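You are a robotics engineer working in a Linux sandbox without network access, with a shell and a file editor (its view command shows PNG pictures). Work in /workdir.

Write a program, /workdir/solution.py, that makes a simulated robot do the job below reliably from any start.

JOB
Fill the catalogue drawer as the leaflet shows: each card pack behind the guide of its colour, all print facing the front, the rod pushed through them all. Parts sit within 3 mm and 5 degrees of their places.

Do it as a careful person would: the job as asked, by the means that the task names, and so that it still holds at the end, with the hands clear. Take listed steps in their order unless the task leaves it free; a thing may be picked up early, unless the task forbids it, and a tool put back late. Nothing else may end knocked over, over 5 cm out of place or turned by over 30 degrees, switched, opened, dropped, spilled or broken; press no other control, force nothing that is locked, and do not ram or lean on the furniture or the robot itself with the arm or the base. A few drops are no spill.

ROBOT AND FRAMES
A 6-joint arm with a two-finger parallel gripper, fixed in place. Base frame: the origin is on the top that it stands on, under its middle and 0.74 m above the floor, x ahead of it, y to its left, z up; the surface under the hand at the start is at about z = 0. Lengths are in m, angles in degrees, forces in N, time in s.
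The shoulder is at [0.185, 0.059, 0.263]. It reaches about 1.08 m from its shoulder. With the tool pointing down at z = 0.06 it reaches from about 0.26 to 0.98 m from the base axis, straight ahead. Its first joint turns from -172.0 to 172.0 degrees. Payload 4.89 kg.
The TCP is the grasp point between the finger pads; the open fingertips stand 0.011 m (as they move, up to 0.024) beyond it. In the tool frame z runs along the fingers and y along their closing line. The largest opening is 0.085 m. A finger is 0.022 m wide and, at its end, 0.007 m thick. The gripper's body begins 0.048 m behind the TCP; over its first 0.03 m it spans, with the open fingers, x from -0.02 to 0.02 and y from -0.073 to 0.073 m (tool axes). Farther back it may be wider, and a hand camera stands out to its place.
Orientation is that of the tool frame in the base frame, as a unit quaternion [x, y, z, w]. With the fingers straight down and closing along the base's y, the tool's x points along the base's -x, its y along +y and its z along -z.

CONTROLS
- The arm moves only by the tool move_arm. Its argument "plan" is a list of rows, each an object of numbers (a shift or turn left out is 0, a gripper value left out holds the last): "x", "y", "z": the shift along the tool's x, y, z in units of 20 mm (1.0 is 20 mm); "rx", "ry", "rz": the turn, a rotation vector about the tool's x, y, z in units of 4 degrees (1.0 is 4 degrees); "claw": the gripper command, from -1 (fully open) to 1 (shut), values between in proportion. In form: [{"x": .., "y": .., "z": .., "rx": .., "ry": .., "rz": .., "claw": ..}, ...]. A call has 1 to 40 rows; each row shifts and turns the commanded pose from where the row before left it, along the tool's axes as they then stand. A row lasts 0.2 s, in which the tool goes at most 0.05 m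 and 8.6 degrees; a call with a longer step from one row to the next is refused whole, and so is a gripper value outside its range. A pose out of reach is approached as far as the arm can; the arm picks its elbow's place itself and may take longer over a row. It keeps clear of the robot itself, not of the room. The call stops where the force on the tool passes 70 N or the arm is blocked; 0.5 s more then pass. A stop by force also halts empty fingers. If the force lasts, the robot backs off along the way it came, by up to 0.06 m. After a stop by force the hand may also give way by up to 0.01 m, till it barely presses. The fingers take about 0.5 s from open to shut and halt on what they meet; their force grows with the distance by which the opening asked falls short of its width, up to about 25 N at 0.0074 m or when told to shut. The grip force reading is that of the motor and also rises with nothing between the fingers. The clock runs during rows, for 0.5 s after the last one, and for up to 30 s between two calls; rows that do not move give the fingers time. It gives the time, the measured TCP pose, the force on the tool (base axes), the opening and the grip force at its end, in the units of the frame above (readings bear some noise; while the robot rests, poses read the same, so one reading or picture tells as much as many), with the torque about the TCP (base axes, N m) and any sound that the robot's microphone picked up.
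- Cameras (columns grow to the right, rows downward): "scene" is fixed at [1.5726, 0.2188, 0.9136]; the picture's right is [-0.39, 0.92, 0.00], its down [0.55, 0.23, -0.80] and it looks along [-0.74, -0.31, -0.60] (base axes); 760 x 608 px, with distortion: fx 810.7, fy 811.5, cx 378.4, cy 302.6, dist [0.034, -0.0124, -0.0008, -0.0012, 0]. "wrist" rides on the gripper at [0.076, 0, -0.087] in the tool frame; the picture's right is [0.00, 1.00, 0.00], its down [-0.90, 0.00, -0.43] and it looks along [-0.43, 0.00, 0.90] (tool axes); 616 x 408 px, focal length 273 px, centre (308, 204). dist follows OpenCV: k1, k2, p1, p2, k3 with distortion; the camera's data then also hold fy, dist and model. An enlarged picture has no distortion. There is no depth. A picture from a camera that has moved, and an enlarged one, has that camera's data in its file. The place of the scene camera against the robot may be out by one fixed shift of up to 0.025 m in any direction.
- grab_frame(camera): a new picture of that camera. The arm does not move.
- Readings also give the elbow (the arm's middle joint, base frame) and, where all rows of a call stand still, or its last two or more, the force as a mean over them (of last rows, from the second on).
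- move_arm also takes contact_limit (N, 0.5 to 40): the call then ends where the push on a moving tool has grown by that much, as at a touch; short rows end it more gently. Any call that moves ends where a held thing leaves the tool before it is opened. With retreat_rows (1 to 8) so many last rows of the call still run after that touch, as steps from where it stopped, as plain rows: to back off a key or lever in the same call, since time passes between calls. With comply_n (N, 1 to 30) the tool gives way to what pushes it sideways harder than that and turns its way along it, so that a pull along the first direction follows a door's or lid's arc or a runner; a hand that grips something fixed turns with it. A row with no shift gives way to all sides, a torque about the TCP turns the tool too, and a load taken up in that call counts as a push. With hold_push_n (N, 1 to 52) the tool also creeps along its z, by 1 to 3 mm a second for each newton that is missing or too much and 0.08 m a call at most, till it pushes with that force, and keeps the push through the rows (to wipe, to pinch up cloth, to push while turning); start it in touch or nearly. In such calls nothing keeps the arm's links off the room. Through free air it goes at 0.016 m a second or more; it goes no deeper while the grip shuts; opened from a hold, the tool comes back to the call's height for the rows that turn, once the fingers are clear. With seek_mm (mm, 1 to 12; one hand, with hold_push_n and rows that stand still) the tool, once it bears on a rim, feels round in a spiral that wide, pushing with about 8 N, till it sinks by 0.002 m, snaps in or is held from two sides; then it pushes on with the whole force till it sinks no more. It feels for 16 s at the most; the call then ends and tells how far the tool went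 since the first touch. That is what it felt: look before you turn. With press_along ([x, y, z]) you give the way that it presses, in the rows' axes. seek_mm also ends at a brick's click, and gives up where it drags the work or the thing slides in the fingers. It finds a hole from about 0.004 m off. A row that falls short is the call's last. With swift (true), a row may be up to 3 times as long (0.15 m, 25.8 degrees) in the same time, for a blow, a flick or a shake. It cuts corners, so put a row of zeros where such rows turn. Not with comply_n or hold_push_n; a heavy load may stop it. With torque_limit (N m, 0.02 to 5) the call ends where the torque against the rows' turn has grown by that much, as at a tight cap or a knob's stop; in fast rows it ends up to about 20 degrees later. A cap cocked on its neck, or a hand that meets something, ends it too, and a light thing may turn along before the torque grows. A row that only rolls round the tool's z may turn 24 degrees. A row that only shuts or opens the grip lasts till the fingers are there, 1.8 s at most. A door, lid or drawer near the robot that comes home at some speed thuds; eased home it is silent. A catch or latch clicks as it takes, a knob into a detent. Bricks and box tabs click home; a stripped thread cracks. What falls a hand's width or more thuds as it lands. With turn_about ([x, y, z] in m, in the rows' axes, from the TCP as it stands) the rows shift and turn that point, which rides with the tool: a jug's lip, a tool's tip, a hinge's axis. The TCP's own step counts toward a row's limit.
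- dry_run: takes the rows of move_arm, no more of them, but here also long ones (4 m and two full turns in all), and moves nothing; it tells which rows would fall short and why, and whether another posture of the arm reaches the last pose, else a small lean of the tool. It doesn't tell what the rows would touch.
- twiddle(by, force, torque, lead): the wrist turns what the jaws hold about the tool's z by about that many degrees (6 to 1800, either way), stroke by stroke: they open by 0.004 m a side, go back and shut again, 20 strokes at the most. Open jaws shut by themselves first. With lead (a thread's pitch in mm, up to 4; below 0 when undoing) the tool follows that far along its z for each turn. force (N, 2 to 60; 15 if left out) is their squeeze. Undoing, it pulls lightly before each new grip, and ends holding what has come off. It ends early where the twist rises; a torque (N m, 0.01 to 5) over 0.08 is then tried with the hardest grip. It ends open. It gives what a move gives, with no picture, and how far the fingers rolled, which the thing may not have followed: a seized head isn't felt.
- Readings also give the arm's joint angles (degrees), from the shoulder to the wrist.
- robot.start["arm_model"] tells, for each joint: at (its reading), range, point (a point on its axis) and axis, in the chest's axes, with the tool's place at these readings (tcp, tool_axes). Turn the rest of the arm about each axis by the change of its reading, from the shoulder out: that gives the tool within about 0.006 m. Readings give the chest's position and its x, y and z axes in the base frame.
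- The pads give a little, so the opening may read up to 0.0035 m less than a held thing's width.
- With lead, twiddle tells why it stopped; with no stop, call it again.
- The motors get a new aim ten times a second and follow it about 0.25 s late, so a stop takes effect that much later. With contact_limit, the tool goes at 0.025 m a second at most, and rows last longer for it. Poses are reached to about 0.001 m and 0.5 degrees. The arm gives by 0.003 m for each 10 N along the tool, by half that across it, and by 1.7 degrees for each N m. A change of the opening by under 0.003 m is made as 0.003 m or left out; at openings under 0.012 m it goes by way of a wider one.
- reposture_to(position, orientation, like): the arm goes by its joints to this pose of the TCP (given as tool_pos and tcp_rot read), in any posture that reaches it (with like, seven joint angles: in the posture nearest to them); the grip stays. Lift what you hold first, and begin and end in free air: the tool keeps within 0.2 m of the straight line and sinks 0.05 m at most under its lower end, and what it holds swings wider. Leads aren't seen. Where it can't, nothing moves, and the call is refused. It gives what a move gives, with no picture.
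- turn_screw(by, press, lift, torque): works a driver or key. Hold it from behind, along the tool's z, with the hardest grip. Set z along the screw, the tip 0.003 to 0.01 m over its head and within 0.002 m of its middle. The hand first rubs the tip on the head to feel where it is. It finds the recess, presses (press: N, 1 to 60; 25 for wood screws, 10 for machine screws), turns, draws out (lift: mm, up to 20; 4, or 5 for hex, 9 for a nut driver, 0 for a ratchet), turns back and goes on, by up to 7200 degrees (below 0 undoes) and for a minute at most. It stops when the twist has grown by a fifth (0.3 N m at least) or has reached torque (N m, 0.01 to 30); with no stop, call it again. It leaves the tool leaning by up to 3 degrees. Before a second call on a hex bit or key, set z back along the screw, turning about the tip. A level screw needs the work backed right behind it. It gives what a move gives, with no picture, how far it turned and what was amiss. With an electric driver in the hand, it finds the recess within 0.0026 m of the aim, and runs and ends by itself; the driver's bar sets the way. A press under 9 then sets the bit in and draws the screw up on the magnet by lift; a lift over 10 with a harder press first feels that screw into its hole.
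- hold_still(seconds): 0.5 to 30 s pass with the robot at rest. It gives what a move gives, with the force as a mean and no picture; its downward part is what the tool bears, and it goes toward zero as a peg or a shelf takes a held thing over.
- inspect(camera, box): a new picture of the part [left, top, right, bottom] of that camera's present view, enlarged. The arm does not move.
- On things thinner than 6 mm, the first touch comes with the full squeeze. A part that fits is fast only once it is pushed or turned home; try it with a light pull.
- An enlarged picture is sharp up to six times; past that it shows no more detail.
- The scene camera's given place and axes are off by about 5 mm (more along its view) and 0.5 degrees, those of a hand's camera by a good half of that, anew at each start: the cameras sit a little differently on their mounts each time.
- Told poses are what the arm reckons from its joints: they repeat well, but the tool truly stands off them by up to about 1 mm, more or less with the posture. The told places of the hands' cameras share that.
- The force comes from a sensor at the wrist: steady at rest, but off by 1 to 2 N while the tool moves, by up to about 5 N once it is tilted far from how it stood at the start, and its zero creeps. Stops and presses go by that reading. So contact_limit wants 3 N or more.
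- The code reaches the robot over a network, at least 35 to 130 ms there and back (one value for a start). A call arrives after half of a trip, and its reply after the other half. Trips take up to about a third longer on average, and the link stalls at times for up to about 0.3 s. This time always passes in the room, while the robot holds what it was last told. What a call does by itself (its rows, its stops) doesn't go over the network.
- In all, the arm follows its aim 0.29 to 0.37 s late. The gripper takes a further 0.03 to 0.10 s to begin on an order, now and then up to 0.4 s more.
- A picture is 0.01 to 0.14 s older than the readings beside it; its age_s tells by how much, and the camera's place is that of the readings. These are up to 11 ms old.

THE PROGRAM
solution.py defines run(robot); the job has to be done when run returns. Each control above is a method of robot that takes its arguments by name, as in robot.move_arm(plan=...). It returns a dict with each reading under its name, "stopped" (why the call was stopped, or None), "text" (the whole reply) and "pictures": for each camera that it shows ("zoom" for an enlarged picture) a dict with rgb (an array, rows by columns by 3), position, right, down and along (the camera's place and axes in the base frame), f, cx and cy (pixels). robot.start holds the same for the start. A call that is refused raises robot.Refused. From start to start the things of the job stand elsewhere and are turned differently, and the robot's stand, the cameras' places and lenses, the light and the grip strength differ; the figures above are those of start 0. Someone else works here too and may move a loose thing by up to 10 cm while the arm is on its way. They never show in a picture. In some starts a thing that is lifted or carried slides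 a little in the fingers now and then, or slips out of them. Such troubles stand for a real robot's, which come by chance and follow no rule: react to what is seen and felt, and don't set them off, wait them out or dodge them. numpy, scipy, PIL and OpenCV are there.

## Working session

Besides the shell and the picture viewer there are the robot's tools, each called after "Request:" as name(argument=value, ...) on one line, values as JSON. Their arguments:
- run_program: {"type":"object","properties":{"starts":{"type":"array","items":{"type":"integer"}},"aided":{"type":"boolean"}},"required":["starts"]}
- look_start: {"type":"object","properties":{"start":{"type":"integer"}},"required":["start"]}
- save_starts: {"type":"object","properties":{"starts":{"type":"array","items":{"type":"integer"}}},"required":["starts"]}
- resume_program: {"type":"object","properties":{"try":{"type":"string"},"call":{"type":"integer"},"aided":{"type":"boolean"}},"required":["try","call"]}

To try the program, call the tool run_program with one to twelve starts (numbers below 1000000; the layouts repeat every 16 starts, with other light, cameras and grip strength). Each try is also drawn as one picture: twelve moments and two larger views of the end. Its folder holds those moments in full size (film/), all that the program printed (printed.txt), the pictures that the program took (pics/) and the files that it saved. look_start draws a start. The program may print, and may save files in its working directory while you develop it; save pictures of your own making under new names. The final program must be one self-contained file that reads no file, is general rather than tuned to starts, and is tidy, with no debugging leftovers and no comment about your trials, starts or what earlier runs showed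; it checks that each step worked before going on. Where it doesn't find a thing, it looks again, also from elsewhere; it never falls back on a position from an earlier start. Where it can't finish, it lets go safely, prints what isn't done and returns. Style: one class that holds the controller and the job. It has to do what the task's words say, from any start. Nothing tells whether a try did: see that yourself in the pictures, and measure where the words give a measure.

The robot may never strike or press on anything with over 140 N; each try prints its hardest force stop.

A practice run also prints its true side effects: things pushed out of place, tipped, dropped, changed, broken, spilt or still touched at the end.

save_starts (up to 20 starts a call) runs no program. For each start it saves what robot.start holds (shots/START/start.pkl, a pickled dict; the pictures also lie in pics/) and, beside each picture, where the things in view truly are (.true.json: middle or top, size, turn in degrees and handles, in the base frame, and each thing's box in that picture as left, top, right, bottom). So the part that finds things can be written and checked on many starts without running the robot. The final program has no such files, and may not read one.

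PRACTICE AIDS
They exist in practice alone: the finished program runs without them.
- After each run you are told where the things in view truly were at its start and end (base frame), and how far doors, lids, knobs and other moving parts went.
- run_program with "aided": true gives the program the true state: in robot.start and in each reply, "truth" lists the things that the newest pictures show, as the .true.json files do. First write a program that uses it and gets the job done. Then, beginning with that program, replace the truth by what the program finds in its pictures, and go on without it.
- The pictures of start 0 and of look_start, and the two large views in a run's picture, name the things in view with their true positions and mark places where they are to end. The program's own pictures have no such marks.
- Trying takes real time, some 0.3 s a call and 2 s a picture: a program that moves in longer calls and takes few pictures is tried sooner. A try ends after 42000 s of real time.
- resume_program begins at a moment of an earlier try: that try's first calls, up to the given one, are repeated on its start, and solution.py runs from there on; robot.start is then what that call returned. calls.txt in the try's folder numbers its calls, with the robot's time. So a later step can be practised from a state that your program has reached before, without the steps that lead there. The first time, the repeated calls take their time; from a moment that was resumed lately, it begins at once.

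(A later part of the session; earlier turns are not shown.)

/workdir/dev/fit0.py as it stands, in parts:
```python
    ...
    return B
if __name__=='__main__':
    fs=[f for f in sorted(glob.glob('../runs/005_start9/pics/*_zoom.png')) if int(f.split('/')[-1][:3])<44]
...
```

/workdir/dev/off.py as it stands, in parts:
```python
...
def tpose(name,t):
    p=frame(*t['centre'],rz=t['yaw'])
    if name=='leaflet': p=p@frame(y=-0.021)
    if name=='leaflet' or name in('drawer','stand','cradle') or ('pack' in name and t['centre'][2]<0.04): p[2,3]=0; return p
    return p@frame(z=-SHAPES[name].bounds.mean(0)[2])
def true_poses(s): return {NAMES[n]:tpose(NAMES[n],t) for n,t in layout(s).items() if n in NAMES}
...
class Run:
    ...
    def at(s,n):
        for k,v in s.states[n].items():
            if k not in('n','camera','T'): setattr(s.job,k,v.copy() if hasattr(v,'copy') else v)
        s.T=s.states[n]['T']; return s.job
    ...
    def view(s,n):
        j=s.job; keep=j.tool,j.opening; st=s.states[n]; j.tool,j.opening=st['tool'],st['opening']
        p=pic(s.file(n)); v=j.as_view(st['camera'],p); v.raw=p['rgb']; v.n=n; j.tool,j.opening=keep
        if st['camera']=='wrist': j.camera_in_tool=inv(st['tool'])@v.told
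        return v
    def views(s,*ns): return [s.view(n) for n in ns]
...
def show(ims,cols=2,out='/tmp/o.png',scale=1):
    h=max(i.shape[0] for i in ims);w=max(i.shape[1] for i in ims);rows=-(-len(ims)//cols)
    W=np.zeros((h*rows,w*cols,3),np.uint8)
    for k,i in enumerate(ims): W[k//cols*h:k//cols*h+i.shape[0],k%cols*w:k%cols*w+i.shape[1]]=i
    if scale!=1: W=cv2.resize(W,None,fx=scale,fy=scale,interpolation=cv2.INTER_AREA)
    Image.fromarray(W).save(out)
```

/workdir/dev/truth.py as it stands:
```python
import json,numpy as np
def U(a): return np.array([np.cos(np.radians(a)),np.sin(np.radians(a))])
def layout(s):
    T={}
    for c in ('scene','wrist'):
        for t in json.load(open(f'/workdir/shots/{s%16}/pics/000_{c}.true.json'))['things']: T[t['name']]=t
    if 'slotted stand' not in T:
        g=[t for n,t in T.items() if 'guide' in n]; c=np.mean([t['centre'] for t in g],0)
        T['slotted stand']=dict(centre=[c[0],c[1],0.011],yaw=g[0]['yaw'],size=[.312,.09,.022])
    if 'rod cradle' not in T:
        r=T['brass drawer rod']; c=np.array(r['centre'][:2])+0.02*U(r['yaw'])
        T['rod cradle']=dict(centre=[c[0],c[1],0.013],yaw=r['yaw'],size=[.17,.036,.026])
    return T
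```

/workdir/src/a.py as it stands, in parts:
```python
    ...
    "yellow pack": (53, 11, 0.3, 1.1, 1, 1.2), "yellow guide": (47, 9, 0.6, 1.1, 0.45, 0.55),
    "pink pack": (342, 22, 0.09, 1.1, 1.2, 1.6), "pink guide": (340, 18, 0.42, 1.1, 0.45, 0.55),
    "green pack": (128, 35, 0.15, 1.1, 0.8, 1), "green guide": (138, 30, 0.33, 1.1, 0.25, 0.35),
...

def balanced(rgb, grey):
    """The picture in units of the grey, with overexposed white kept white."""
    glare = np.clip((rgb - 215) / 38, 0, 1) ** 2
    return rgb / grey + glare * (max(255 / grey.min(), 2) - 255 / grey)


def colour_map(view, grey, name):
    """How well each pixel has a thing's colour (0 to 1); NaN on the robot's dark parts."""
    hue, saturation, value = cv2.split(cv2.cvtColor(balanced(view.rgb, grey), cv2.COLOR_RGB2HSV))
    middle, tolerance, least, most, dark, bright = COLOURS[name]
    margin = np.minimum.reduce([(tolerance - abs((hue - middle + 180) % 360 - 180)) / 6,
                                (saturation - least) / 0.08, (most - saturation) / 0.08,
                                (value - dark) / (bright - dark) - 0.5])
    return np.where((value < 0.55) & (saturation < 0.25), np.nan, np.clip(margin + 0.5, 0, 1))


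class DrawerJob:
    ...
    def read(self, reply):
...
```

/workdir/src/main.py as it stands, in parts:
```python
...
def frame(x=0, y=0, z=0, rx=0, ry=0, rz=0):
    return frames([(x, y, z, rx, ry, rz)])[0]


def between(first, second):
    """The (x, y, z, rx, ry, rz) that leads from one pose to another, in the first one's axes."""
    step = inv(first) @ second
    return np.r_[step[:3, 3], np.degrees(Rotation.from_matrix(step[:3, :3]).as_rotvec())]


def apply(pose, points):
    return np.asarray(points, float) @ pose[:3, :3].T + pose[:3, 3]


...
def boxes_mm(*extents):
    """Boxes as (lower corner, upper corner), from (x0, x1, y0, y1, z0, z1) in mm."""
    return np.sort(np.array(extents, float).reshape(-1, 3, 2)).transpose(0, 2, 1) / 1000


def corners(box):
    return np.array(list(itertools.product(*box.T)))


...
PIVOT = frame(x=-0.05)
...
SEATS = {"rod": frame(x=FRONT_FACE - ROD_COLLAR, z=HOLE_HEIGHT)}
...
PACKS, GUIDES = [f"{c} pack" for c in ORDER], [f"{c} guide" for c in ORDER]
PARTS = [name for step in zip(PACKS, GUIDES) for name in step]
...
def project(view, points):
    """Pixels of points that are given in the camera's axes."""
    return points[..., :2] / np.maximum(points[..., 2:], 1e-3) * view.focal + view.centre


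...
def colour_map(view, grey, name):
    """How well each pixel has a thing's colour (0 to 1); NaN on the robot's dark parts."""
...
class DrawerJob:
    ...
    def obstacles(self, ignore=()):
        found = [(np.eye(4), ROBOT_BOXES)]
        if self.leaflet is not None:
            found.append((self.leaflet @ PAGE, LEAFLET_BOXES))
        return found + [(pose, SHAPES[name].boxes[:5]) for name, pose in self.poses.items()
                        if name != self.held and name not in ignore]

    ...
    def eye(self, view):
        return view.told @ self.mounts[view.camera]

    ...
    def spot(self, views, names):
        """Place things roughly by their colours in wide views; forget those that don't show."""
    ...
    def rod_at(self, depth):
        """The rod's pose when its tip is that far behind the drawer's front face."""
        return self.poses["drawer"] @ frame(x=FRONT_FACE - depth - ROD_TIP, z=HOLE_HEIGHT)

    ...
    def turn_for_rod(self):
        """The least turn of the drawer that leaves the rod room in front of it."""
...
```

```bash
cd /workdir && cat > /tmp/t4.py <<'E'
import sys,time; sys.path.insert(0,'/workdir/dev')
from off import *
for d in sys.argv[1:]:
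    r=Run(d); ns=sorted(r.states)
    j=r.at(ns[min(10,len(ns)-1)]); vs=r.views(*ns[:5]); out=[]
    true={k:tpose(k,t) for k,t in r.T.items()} or r.true
    j.leaflet=None; j.poses={'drawer':j.poses['drawer']}
    S=j.search
    def search(views,name,*a):
        p,sc=S(views,name,*a); e=between(true.get(name,p),p); e[5]=(e[5]+90)%180-90 if name!='leaflet' else e[5]
        out.append(f"{name[:4]} {sc:.2f}/{norm(e[:2])*1e3:.0f}/{e[5]:.0f}"); return p,sc
    j.search=search
    j.spot(vs,["leaflet","stand","cradle",*PACKS]); print(d,' '.join(out))
E
python3 /tmp/t4.py 020_start16 020_start17 020_start18 020_start19 020_start20 020_start21
cat > /tmp/v.py <<'E'
import sys,time; sys.path.insert(0,'/workdir/dev')
from off import *
r=Run(sys.argv[1]); ns=sorted(r.states); j=r.at(ns[10]); vs=r.views(*ns[:5]); ims=[]
for v in vs:
    m=colour_map(v,j.grey[v.camera],sys.argv[2]); ims+=[v.raw,np.dstack([np.nan_to_num(m,nan=0.3)*255,np.nan_to_num(m)*255,np.nan_to_num(m)*255]).astype(np.uint8)]
show(ims,4,scale=.6)
E
python3 /tmp/v.py 020_start16 'white pack'
```

```text
020_start16 leaf 0.60/9/-1 stan 0.92/6/-4 crad 0.98/4/2 oran 0.94/2/1 whit 0.79/358/5 blue 0.98/2/1 yell 0.88/3/0 pink 0.98/2/-1 gree 0.99/2/0
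020_start17 leaf 0.49/14/-0 stan 0.87/11/-3 crad 0.99/6/2 oran 0.99/1/-2 whit 0.93/4/0 blue 0.99/5/2 yell 0.99/1/0 pink 0.98/1/-1 gree 0.89/1/-1
020_start18 leaf 0.49/21/-1 stan 0.82/10/-5 crad 0.99/4/-2 oran 0.96/3/0 whit 0.98/4/0 blue 0.95/4/1 yell 0.94/1/3 pink 0.98/5/-0 gree 0.99/0/0
020_start19 leaf 0.68/15/-0 stan 0.87/7/-2 crad 0.99/7/-1 oran 0.97/2/1 whit 0.93/3/-1 blue 0.99/5/-2 yell 0.99/0/-2 pink 0.99/2/-1 gree 0.94/2/-1
020_start20 leaf 0.56/11/-1 stan 0.91/12/-2 crad 0.99/4/-1 oran 0.91/3/0 whit 0.99/2/0 blue 0.96/4/-2 yell 0.96/5/-1 pink 0.98/2/-2 gree 0.99/1/2
020_start21 leaf 0.42/14/-0 stan 0.86/3/-2 crad 0.99/4/-1 oran 0.99/4/-1 whit 0.99/3/-0 blue 0.99/5/-3 yell 0.96/3/-1 pink 0.98/2/1 gree 0.95/5/0
```

View /tmp/o.png

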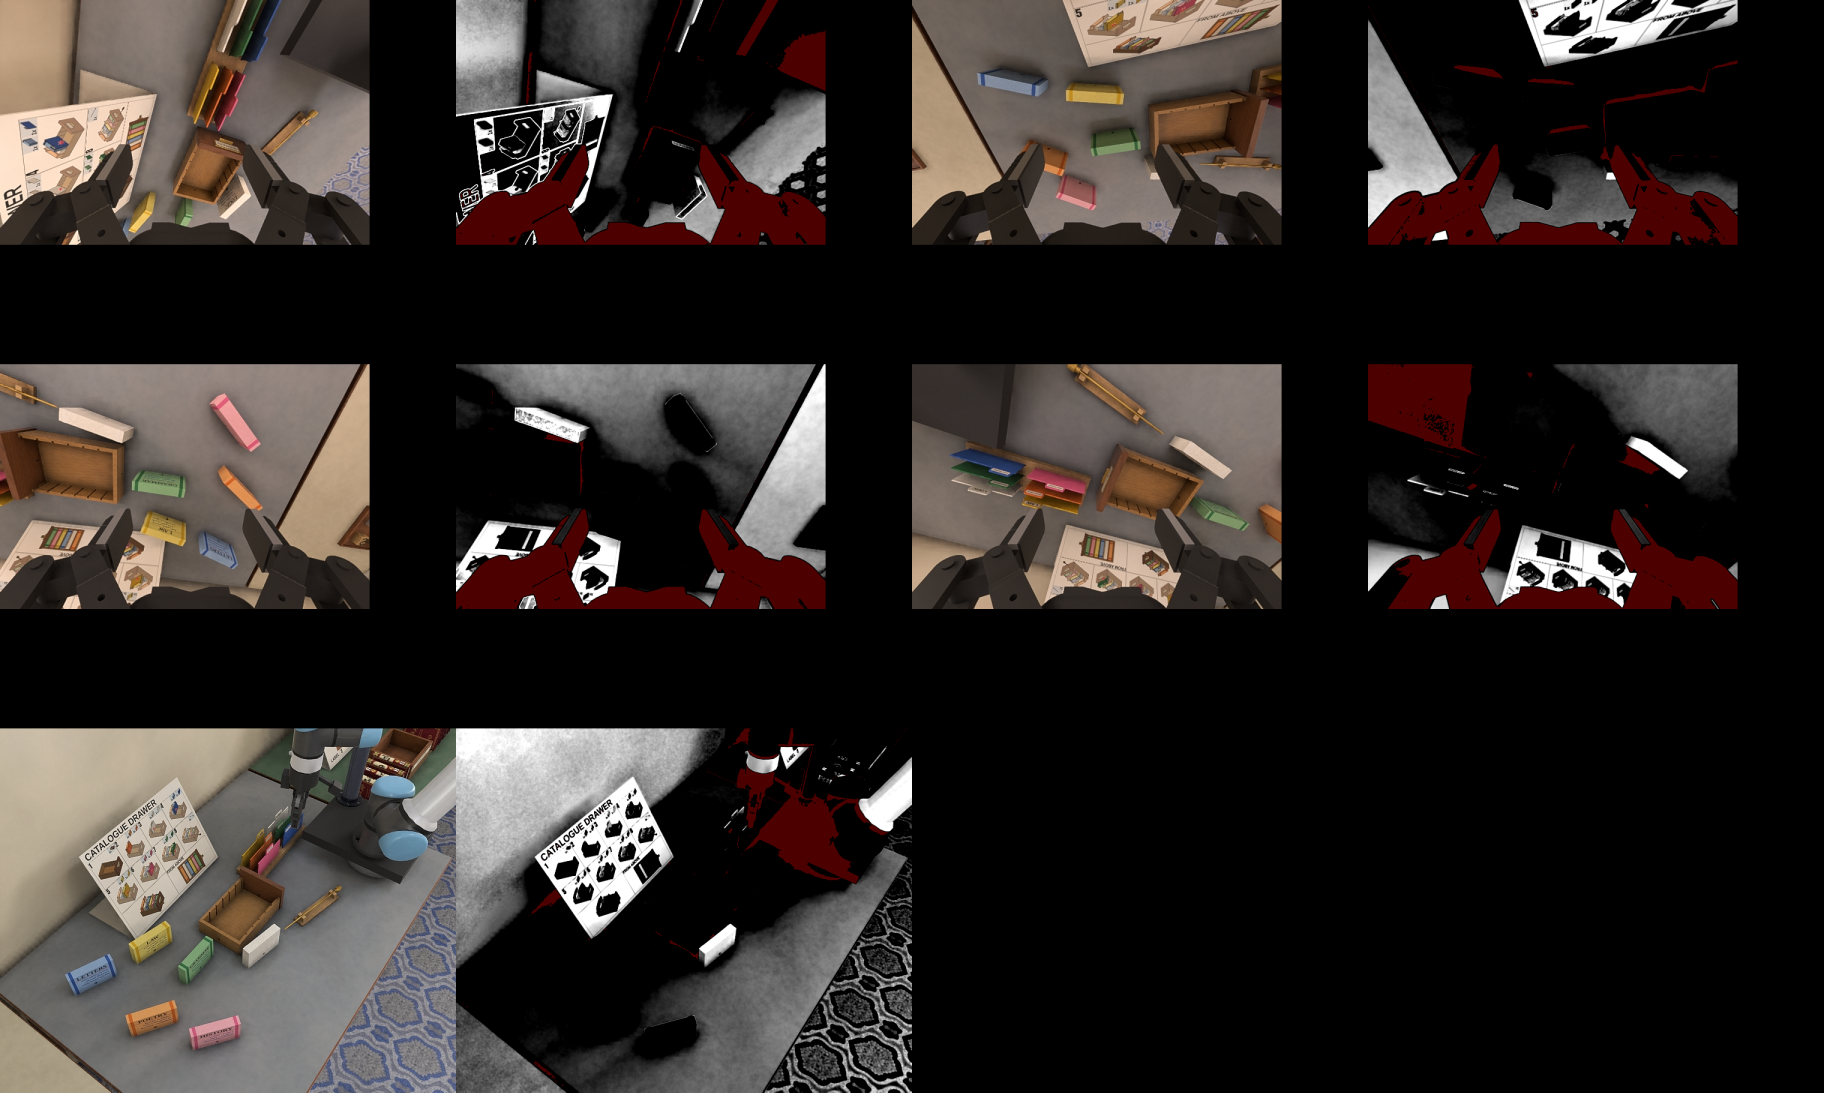

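```bash
cd /workdir && python3 - <<'E'
s=open('src/a.py').read()
old=s[s.index('def balanced'):s.index('def colour_map')]
new='''def balanced(rgb, grey):
    """The picture in units of the grey, with overexposed white kept white."""
    colours, glare = rgb / grey, np.clip((rgb - 225) / 20, 0, 1)
    return colours + glare * (1.05 * colours.max(2, keepdims=True) - colours)


'''
s=s.replace(old,new)
s=s.replace('"pink pack": (342, 22, 0.09, 1.1, 1.2, 1.6)','"pink pack": (335, 29, 0.1, 1.1, 1.2, 1.6)')
open('src/a.py','w').write(s)
E
python3 /tmp/t4.py 013_start9 014_start25 020_start16 020_start17 020_start18 020_start19 020_start20 020_start21; python3 /tmp/v.py 020_start21 'pink pack'
```

```text
013_start9 leaf 0.50/14/-1 stan 0.95/11/-2 crad 0.98/4/0 oran 0.98/5/-1 whit 0.99/5/1 blue 0.97/5/2 yell 0.99/3/2 pink 0.99/4/1 gree 0.99/0/1
014_start25 leaf 0.57/15/1 stan 0.96/8/-1 crad 0.97/6/3 oran 0.92/3/2 whit 0.99/5/1 blue 0.91/8/1 yell 0.99/3/1 pink 0.99/2/1 gree 0.99/0/-1
020_start16 leaf 0.66/11/1 stan 0.92/6/-4 crad 0.98/4/2 oran 0.94/3/-1 whit 0.92/5/2 blue 0.98/2/1 yell 0.99/3/0 pink 0.98/4/-2 gree 0.99/2/0
020_start17 leaf 0.49/14/-0 stan 0.87/11/-3 crad 0.99/6/2 oran 0.99/1/-2 whit 0.93/4/0 blue 0.99/5/2 yell 0.99/1/0 pink 0.98/2/-1 gree 0.89/1/-1
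020_start18 leaf 0.51/10/2 stan 0.81/7/-4 crad 0.99/2/-1 oran 0.85/5/-1 whit 0.98/6/0 blue 0.84/5/-0 yell 0.94/1/3 pink 0.98/3/-1 gree 0.99/0/0
020_start19 leaf 0.68/15/-0 stan 0.87/7/-2 crad 0.99/7/-1 oran 0.97/2/1 whit 0.93/3/-1 blue 0.99/5/-2 yell 0.99/0/-2 pink 0.99/1/-0 gree 0.94/2/-1
020_start20 leaf 0.55/12/1 stan 0.91/12/-2 crad 0.99/4/-1 oran 0.91/3/0 whit 0.99/2/0 blue 0.96/4/-2 yell 0.96/5/-1 pink 0.98/3/0 gree 0.99/1/2
020_start21 leaf 0.48/15/0 stan 0.86/3/-2 crad 0.99/2/1 oran 0.99/4/0 whit 0.98/5/-1 blue 0.99/5/-3 yell 0.99/3/-1 pink 0.92/3/-1 gree 0.95/5/0
```

View /tmp/o.png

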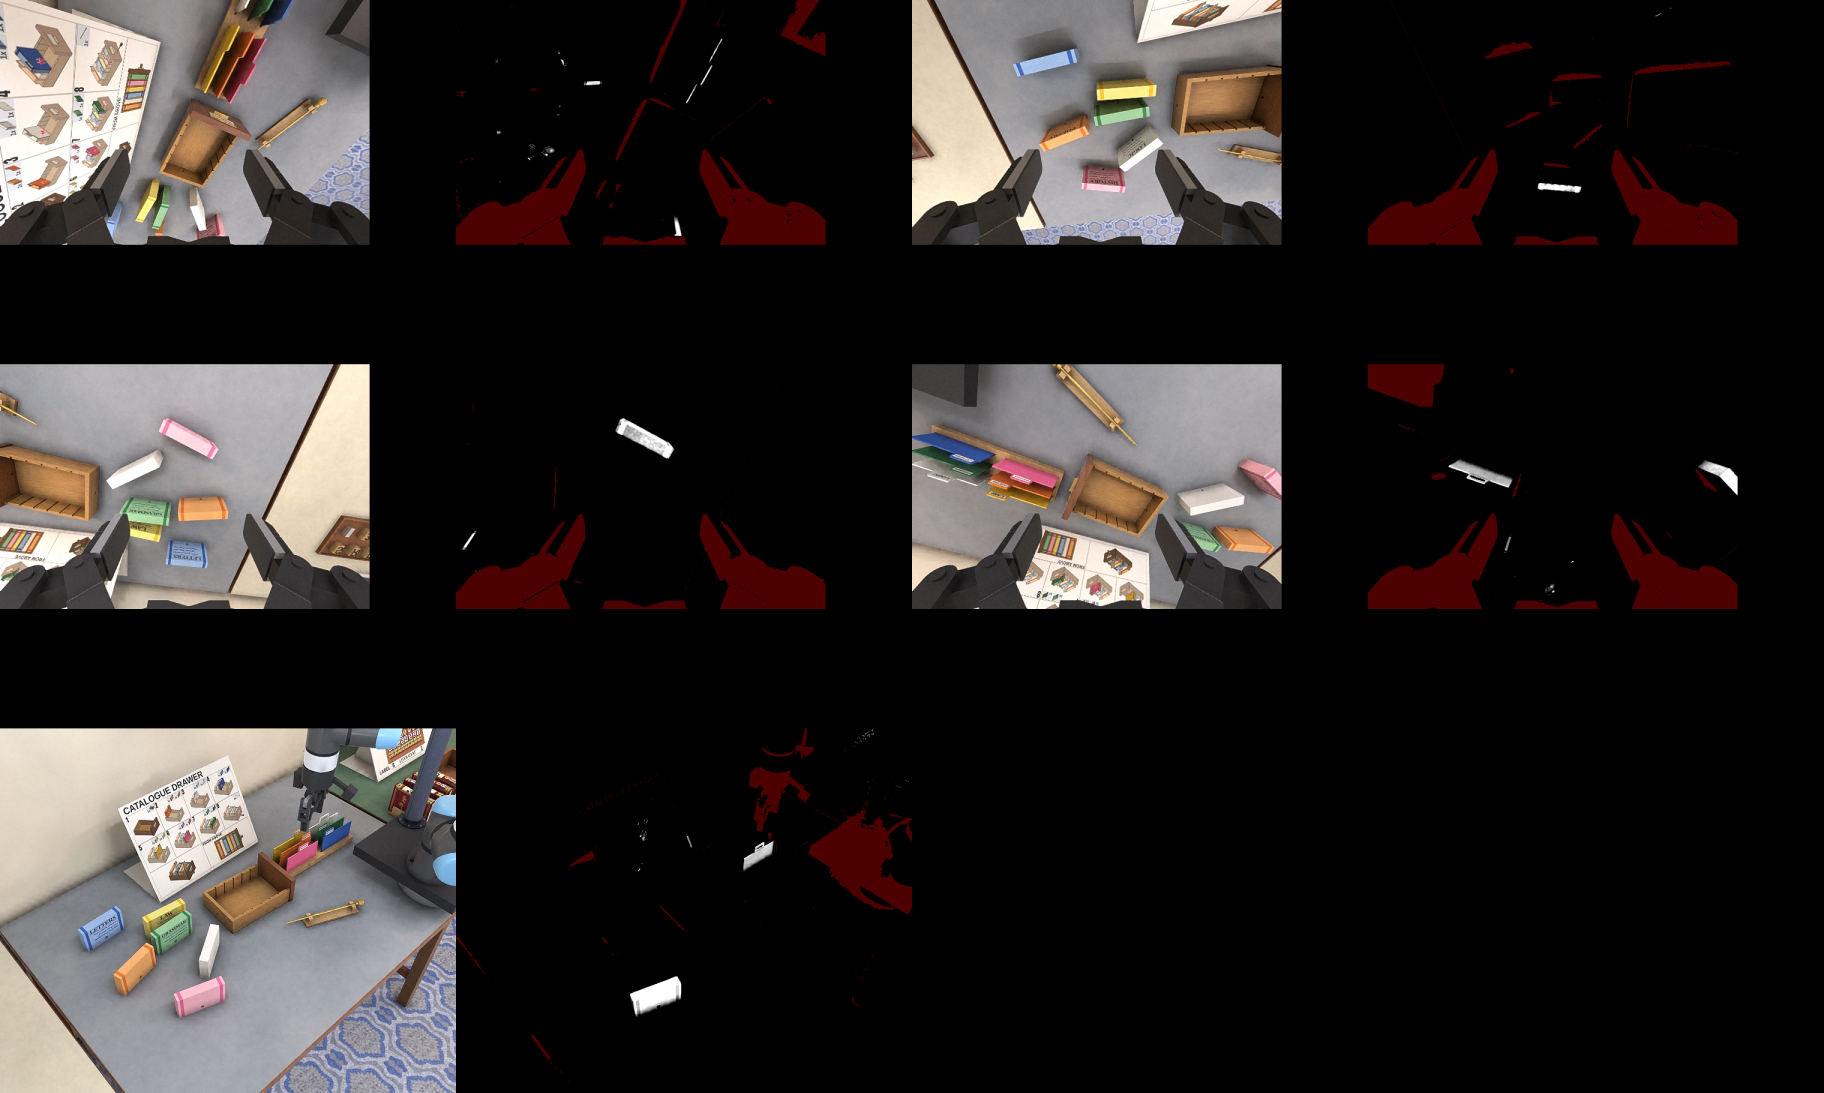

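```bash
cd /workdir && grep -n -E "^(ink|facing) (white|pink) guide" runs/020_start*/log.txt | cut -c1-170; grep -n -E "measure (white|pink) guide" runs/020_start18/log.txt | cut -c1-70 | uniq -f3 | head -30
```

```text
runs/020_start16/log.txt:89:ink white guide [[nan, 0.01], [nan, nan]]
runs/020_start16/log.txt:90:facing white guide ERR [ 0.6 -0.   0.8] yaw 0.1 tilt 0
runs/020_start16/log.txt:91:ink pink guide [[nan, 0.01], [0.16, nan]]
runs/020_start16/log.txt:92:facing pink guide ERR [ 0.5 -0.4  0.8] yaw 0.1 tilt 0
runs/020_start17/log.txt:90:ink white guide [[0.18, nan], [nan, 0.01]]
runs/020_start17/log.txt:91:facing white guide ERR [ 1.  -0.3  1.1] yaw 0.0 tilt 0
runs/020_start17/log.txt:92:ink pink guide [[0.05, nan], [nan, 0.01]]
runs/020_start17/log.txt:93:facing pink guide ERR [ 0.6 -0.1  1. ] yaw 0.2 tilt 0
runs/020_start18/log.txt:90:ink white guide [[nan, 0.02], [0.2, nan]]
runs/020_start18/log.txt:91:facing white guide ERR [ 0.6 -0.2  1. ] yaw -0.3 tilt 0
runs/020_start18/log.txt:92:ink pink guide [[nan, nan], [0.04, nan]]
runs/020_start18/log.txt:93:facing pink guide ERR [ 0.2 -0.1  1.1] yaw 179.8 tilt 0
runs/020_start19/log.txt:89:ink white guide [[nan, 0.01], [0.3, nan]]
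runs/020_start19/log.txt:90:facing white guide ERR [-0.2 -1.3  1.4] yaw -0.1 tilt 0
runs/020_start19/log.txt:91:ink pink guide [[nan, 0.01], [0.1, nan]]
runs/020_start19/log.txt:92:facing pink guide ERR [-0.  -1.   0.9] yaw 0.1 tilt 0
runs/020_start20/log.txt:89:ink white guide [[nan, 0.01], [nan, nan]]
runs/020_start20/log.txt:90:facing white guide ERR [ 0.3 -0.4  1. ] yaw -0.2 tilt 0
runs/020_start20/log.txt:91:ink pink guide [[nan, 0.01], [0.12, nan]]
runs/020_start20/log.txt:92:facing pink guide ERR [0.  0.2 0.9] yaw -0.1 tilt 0
runs/020_start21/log.txt:89:ink white guide [[nan, 0.01], [0.35, nan]]
runs/020_start21/log.txt:90:facing white guide ERR [0.3 0.9 0.9] yaw 0.1 tilt 0
runs/020_start21/log.txt:91:ink pink guide [[nan, 0.02], [0.11, nan]]
runs/020_start21/log.txt:92:facing pink guide ERR [0.4 1.1 1.1] yaw 0.0 tilt 0
76:measure white guide pics [43, 45] match 0.88 moved [-0.31 -0.18  1.
77:measure white guide pics [43, 45] match 0.88 moved [ 0.3   0.18  1.
85:measure pink guide pics [43, 45] match 0.87 moved [ 0.12 -0.29  1.0
86:measure pink guide pics [43, 45] match 0.88 moved [-0.13  0.25  1.0
175:measure white guide pics [94] match 0.91 moved [ 0.42  0.47  0.33 
184:measure white guide pics [100, 101] match 0.93 moved [-0.22  0.3  
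192:measure white guide pics [104, 105] match 0.87 moved [-0.26  0.17 
199:measure white guide pics [109, 110] match 0.90 moved [ 0.4   0.21 
209:measure white guide pics [115, 116] match 0.92 moved [-0.7   0.01 
403:measure pink guide pics [232] match 0.93 moved [-0.11  0.33  0.08 
412:measure pink guide pics [238, 239] match 0.91 moved [-1.51  0.49 -
420:measure pink guide pics [242, 243] match 0.92 moved [ 0.07  0.22 -
427:measure pink guide pics [247, 248] match 0.92 moved [-0.17 -0.35 -
437:measure pink guide pics [253, 254] match 0.92 moved [-0.49  0.25  
```

```bash
cd /workdir && python3 - <<'E'
import sys; sys.path.insert(0,'/workdir/dev')
from off import *
r=Run('020_start18'); show([r.view(n).raw for n in (43,45,232,238,253,254)],3,scale=.8)
E
```

```text
(no output)
```

View /tmp/o.png

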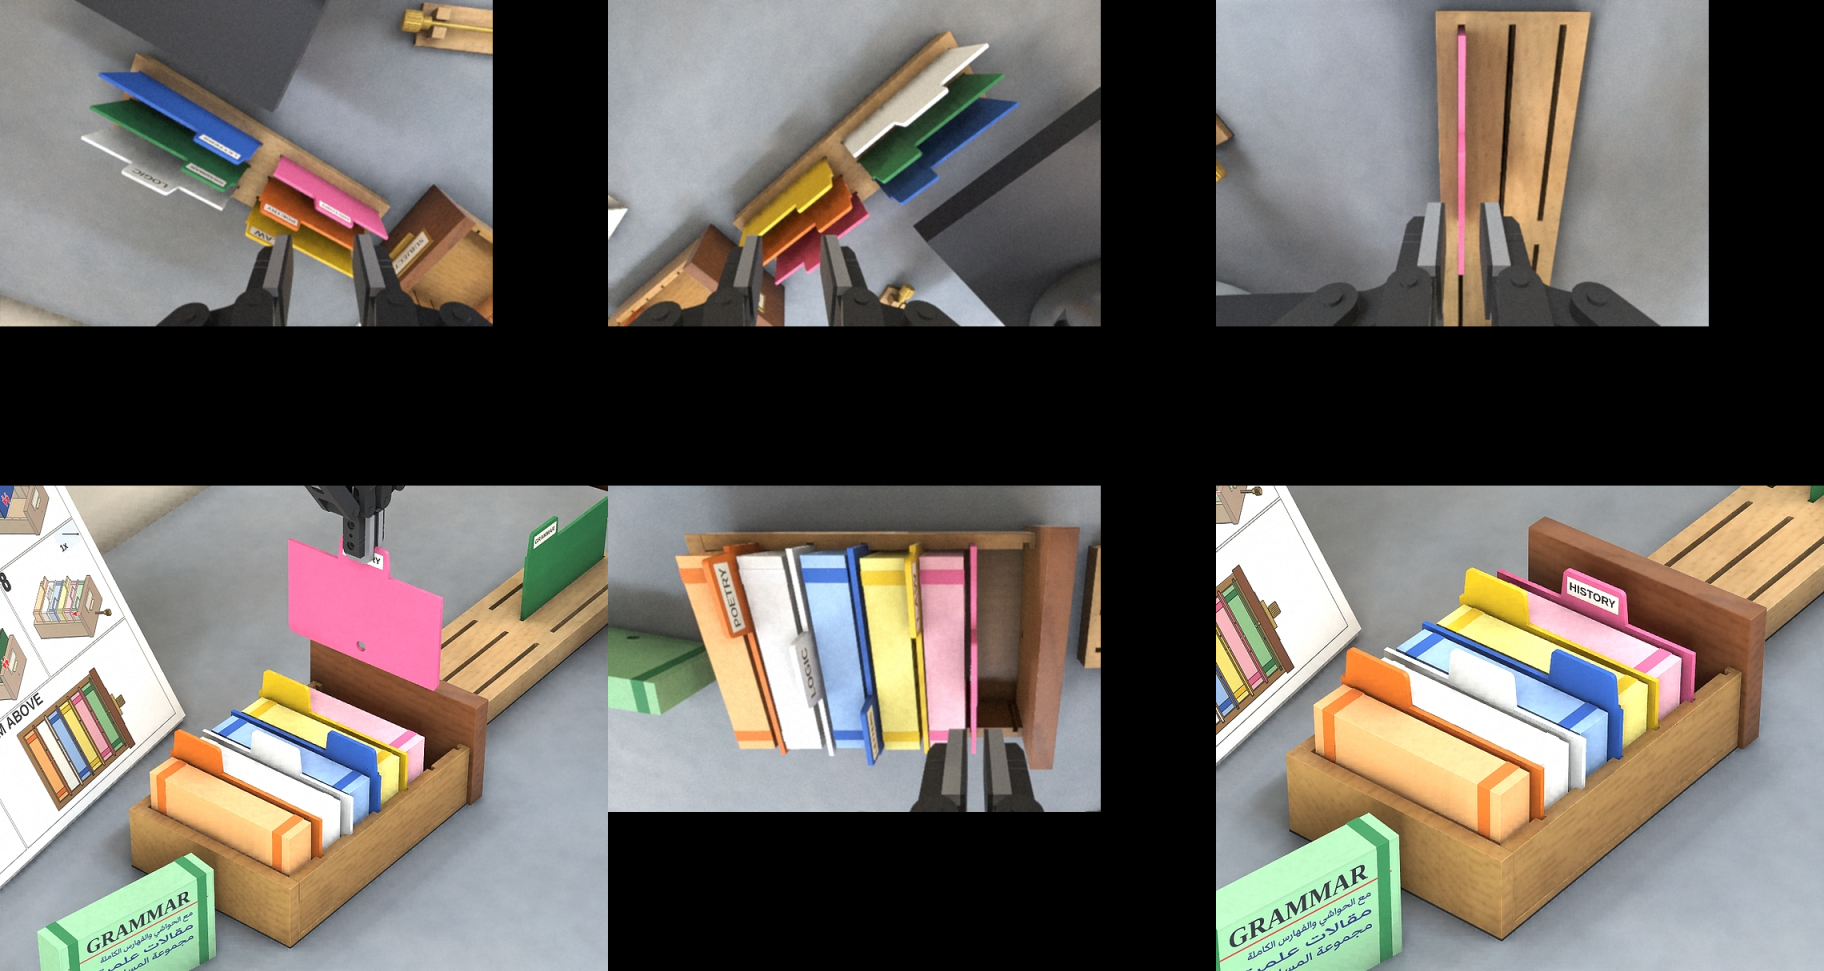

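```bash
cd /workdir && python3 /tmp/t3.py; cat > /tmp/top.py <<'E'
import sys; sys.path.insert(0,'/workdir/dev')
from off import *
def top(j,extra=(),x0=-0.2,y0=-0.65,S=500,W=1.25,H=0.9):
    im=np.full((int(H*S),int(W*S),3),255,np.uint8)
    px=lambda p:np.int32(np.c_[(p[:,0]-x0)*S,(H-(p[:,1]-y0))*S])
    for pose,boxes in [*j.obstacles(),*extra]:
        for b in boxes: cv2.polylines(im,[cv2.convexHull(px(apply(pose,corners(b))))],True,(0,0,0),1)
    return im
if __name__=='__main__':
    r=Run('014_start25'); j=r.at(20); ims=[]
    for s in range(16):
        T=true_poses(s); j.leaflet=T.pop('leaflet',None); j.poses=T; j.held=None; j.drawer_home=T['drawer']; j.seated=[]
        im=top(j); T.update({n:T['drawer']@SEATS[n] for n in PARTS})
        turn=j.turn_for_rod(); T['drawer']=T['drawer']@PIVOT@frame(rz=turn)@inv(PIVOT)
        j.poses={'drawer':T['drawer'],'rod':j.rod_at(-.013)}; j.leaflet=None
        i2=top(j); im[...,1:]=np.minimum(im,i2)[...,1:]
        cv2.putText(im,f"{s} {turn}",(5,20),0,.7,(0,0,255),2); ims.append(im)
    show(ims,4,scale=.75)
E
python3 /tmp/top.py
```

```text
0 0 (10, 5, -1) [86, (20, 1), 171, (0, -1), 227] lift 0.05 [(26, 18), (10, 17), (17, 26), (15, 25)] 3.7
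1 -6 (10, 5, -1) [86, (10, 1), 186, (0, -1), 227] lift 0.05 [(24, 13), (10, 19), (16, 25), (15, 24)] 3.1
2 there is no clear way for the arm [(22, 12)]
3 16 (34, 25, 1) [56, (0, -1), 227] lift 0.016 [(5, 14), (10, 24), (15, 26)] 5.7
4 -6 (2, 5, -1) [77, (10, 1), 186, (0, -1), 227] lift 0.05 [(34, 19), (10, 18), (16, 25), (15, 24)] 3.0
5 -10 (18, 0, -1) [116, (0, -1), 227] lift 0.05 [(20, 18), (10, 19), (15, 4)] 6.6
6 0 (42, 20, 1) [71, (20, 1), 171, (0, -1), 227] lift 0.028 [(17, 12), (7, 18), (13, 4), (15, 25)] 7.3
7 -4 (42, 20, 1) [71, (0, -1), 227] lift 0.018 [(11, 12), (10, 14), (15, 25)] 2.8
8 2 (10, 5, -1) [86, (0, -1), 227] lift 0.05 [(23, 18), (10, 17), (15, 5)] 3.2
9 -14 (26, 5, -1) [101, (0, -1), 227] lift 0.046 [(21, 14), (10, 23), (15, 4)] 3.7
10 0 (2, 5, -1) [77, (10, 1), 186, (0, -1), 227] lift 0.03 [(19, 18), (10, 18), (16, 25), (15, 24)] 2.9
11 -6 (18, 0, -1) [116, (0, -1), 227] lift 0.016 [(7, 18), (10, 18), (15, 4)] 3.6
12 18 (34, 20, 1) [62, (0, -1), 227] lift 0.018 [(12, 13), (10, 16), (15, 25)] 2.8
13 -12 (34, 5, -1) [110, (0, -1), 227] lift 0.05 [(22, 14), (10, 18), (15, 4)] 3.7
14 -4 (18, 0, -1) [116, (0, -1), 227] lift 0.05 [(25, 13), (10, 24), (15, 4)] 3.9
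15 -20 (42, 15, 1) [77, (20, 1), 171, (0, -1), 227] lift 0.038 [(17, 11), (3, 21), (18, 4), (15, 25)] 7.2
```

View /tmp/o.png

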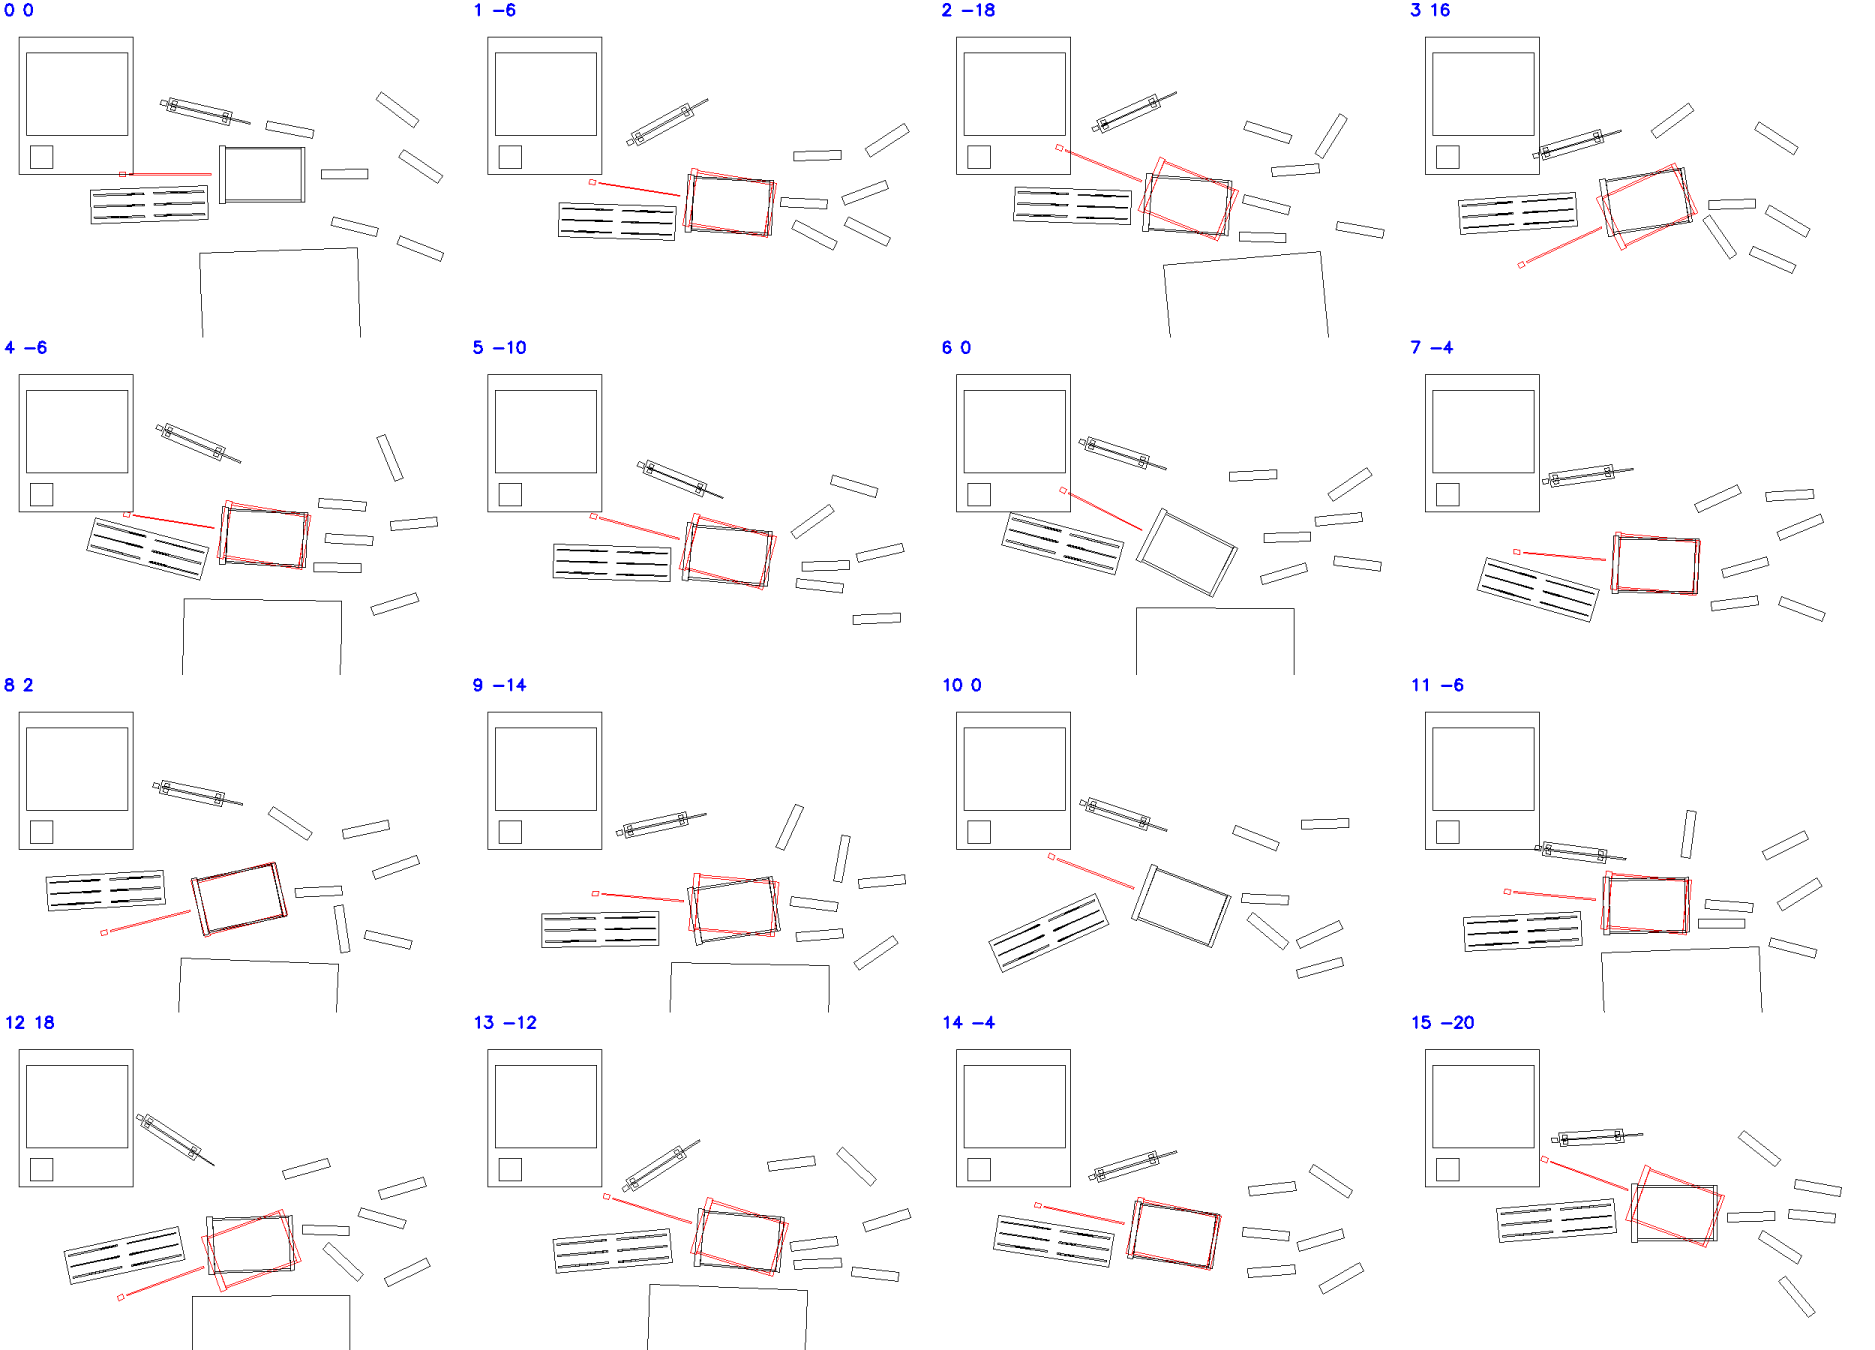

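```bash
cd /workdir && grep -l "slipped" runs/*/log.txt; for r in 020_start18 013_start9; do grep -B9 -m1 "slipped" runs/$r/log.txt | cut -c1-260; done; grep -h "^HOLD" runs/020_start*/log.txt | grep -v rod | awk '{print}' | sed 's/vs seat.*//; s/  */ /g' | python3 -c "
import sys,re,numpy as np
for l in sys.stdin:
    v=np.array(re.search(r'\[(.*)\]',l).group(1).split(),float)
    if abs(v[1])>1 or abs(v[3])>1 or abs((v[4]+2.5)%5-2.5)>1.3 or abs(v[5])>1: print(l.strip())
"
```

```text
runs/013_start9/log.txt
runs/020_start18/log.txt
GRASP green pack [35.  0. 63.] tilt 0.0 dir 1.0
> pick ['green pack'] (after call 258)
  #259 t=437 move 1  p=[ 762.4 -251.8  180.9] w=33.9 F=[-0.5, 0.0, -0.1] M=[-0.02, -0.09, 0.02]  
  #260 t=439 move 5  p=[ 642.6 -287.1  126.5] w=33.9 F=[0.1, 0.4, -0.1] M=[-0.05, 0.0, 0.02]  
measure0 green pack pics [261] match 0.97 moved [-0.08  0.35  0.12 -0.    0.01  0.24] ERR [-0.1 -0.4 -0.4] yaw 0.5 tilt 0 cpu 0.0
measure green pack pics [261] match 0.97 moved [-0.08  0.35  0.12 -0.    0.01  0.24] ERR [-0.1 -0.4 -0.4] yaw 0.5 tilt 0 cpu 0.1
  #262 t=442 move 8 {'contact_limit': 4} p=[ 643.4 -288.    86.9] w=33.9 F=[-0.5, 0.1, 0.0] M=[-0.03, -0.08, 0.03]  
  #263 t=443 move 1  p=[ 643.4 -288.    87. ] w=24.0 F=[-0.2, 0.3, -0.1] M=[-0.09, -0.18, 0.03]  
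  #264 t=444 move 5  p=[ 643.  -288.   111.5] w=0.0 F=[0.0, 0.1, -0.2] M=[-0.02, 0.0, 0.0] stopped in row 5: the held thing left the tool; the commanded pose is now the measured one 
! file_part: RuntimeError('the green pack slipped out of the fingers')
GRASP white pack [-10.   0.  63.] tilt 0.0 dir 1.0
> pick ['white pack'] (after call 76)
  #77 t=132 move 1  p=[616.5 -55.6 180.9] w=34.0 F=[0.2, 0.0, -0.7] M=[0.02, 0.03, 0.01]  
  #78 t=136 move 21  p=[ 652.4 -164.6  126.4] w=34.0 F=[-0.3, 0.3, -0.4] M=[-0.02, -0.02, 0.02]  
measure white pack pics [79] match 0.94 moved [ 0.22 -0.05  0.12 -0.   -0.    0.02] ERR [-0.4  0.3  0.1] yaw 0.5 tilt 0 cpu 0.0
  #80 t=139 move 8 {'contact_limit': 4} p=[ 652.  -164.3   86.6] w=34.0 F=[-0.2, -0.1, 0.0] M=[0.02, -0.02, 0.02]  
  #81 t=140 move 1  p=[ 652.  -164.3   86.6] w=24.1 F=[-0.4, 0.0, 0.2] M=[0.01, -0.07, 0.03]  
  #82 t=142 move 5  p=[ 651.9 -164.4  111.4] w=24.1 F=[-0.7, -0.1, -2.8] M=[0.01, -0.07, 0.0]  
  #83 t=143 move 7  p=[ 652.3 -164.7  169.3] w=0.0 F=[0.0, -0.1, -0.6] M=[0.02, 0.0, 0.01] stopped in row 4: the held thing left the tool; the commanded pose is now the measured one 
! file_part: RuntimeError('the white pack slipped out of the fingers')
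HOLD green pack tool in part [-37.55 -0.06 -86.37 0.01 3.02 -0.03]
HOLD yellow guide tool in part [ 44.85 -0.32 -105.54 -0.11 -3.6 -0.06]
HOLD white guide tool in part [ -0.05 -0.68 -106.99 -1.13 -0.3 0.2 ]
HOLD blue guide tool in part [ -39.65 -0.69 -104.22 -1.03 0.3 0.16]
```

```bash
cd /workdir && python3 - <<'E'
import sys; sys.path.insert(0,'/workdir/dev')
from off import *
r=Run('020_start18'); ns=sorted(r.states); j=r.at(ns[10]); ims=[]
for n in ns[5:9]:
    v=r.view(n); im=v.raw.copy(); c=corners(boxes_mm((110,118,-20,20,40,48))[0])
    p=project(v,apply(inv(j.eye(v))@j.poses['drawer'],c)); m=p.mean(0).astype(int)
    im=cv2.resize(im,None,fx=4,fy=4,interpolation=cv2.INTER_CUBIC)
    for q in p: cv2.circle(im,tuple(int(x) for x in q*4+2),2,(0,255,255),-1)
    im=cv2.copyMakeBorder(im,300,300,300,300,0); ims.append(im[m[1]*4+50:m[1]*4+550,m[0]*4+50:m[0]*4+550])
show(ims,4,scale=.8)
E
```

```text
(no output)
```

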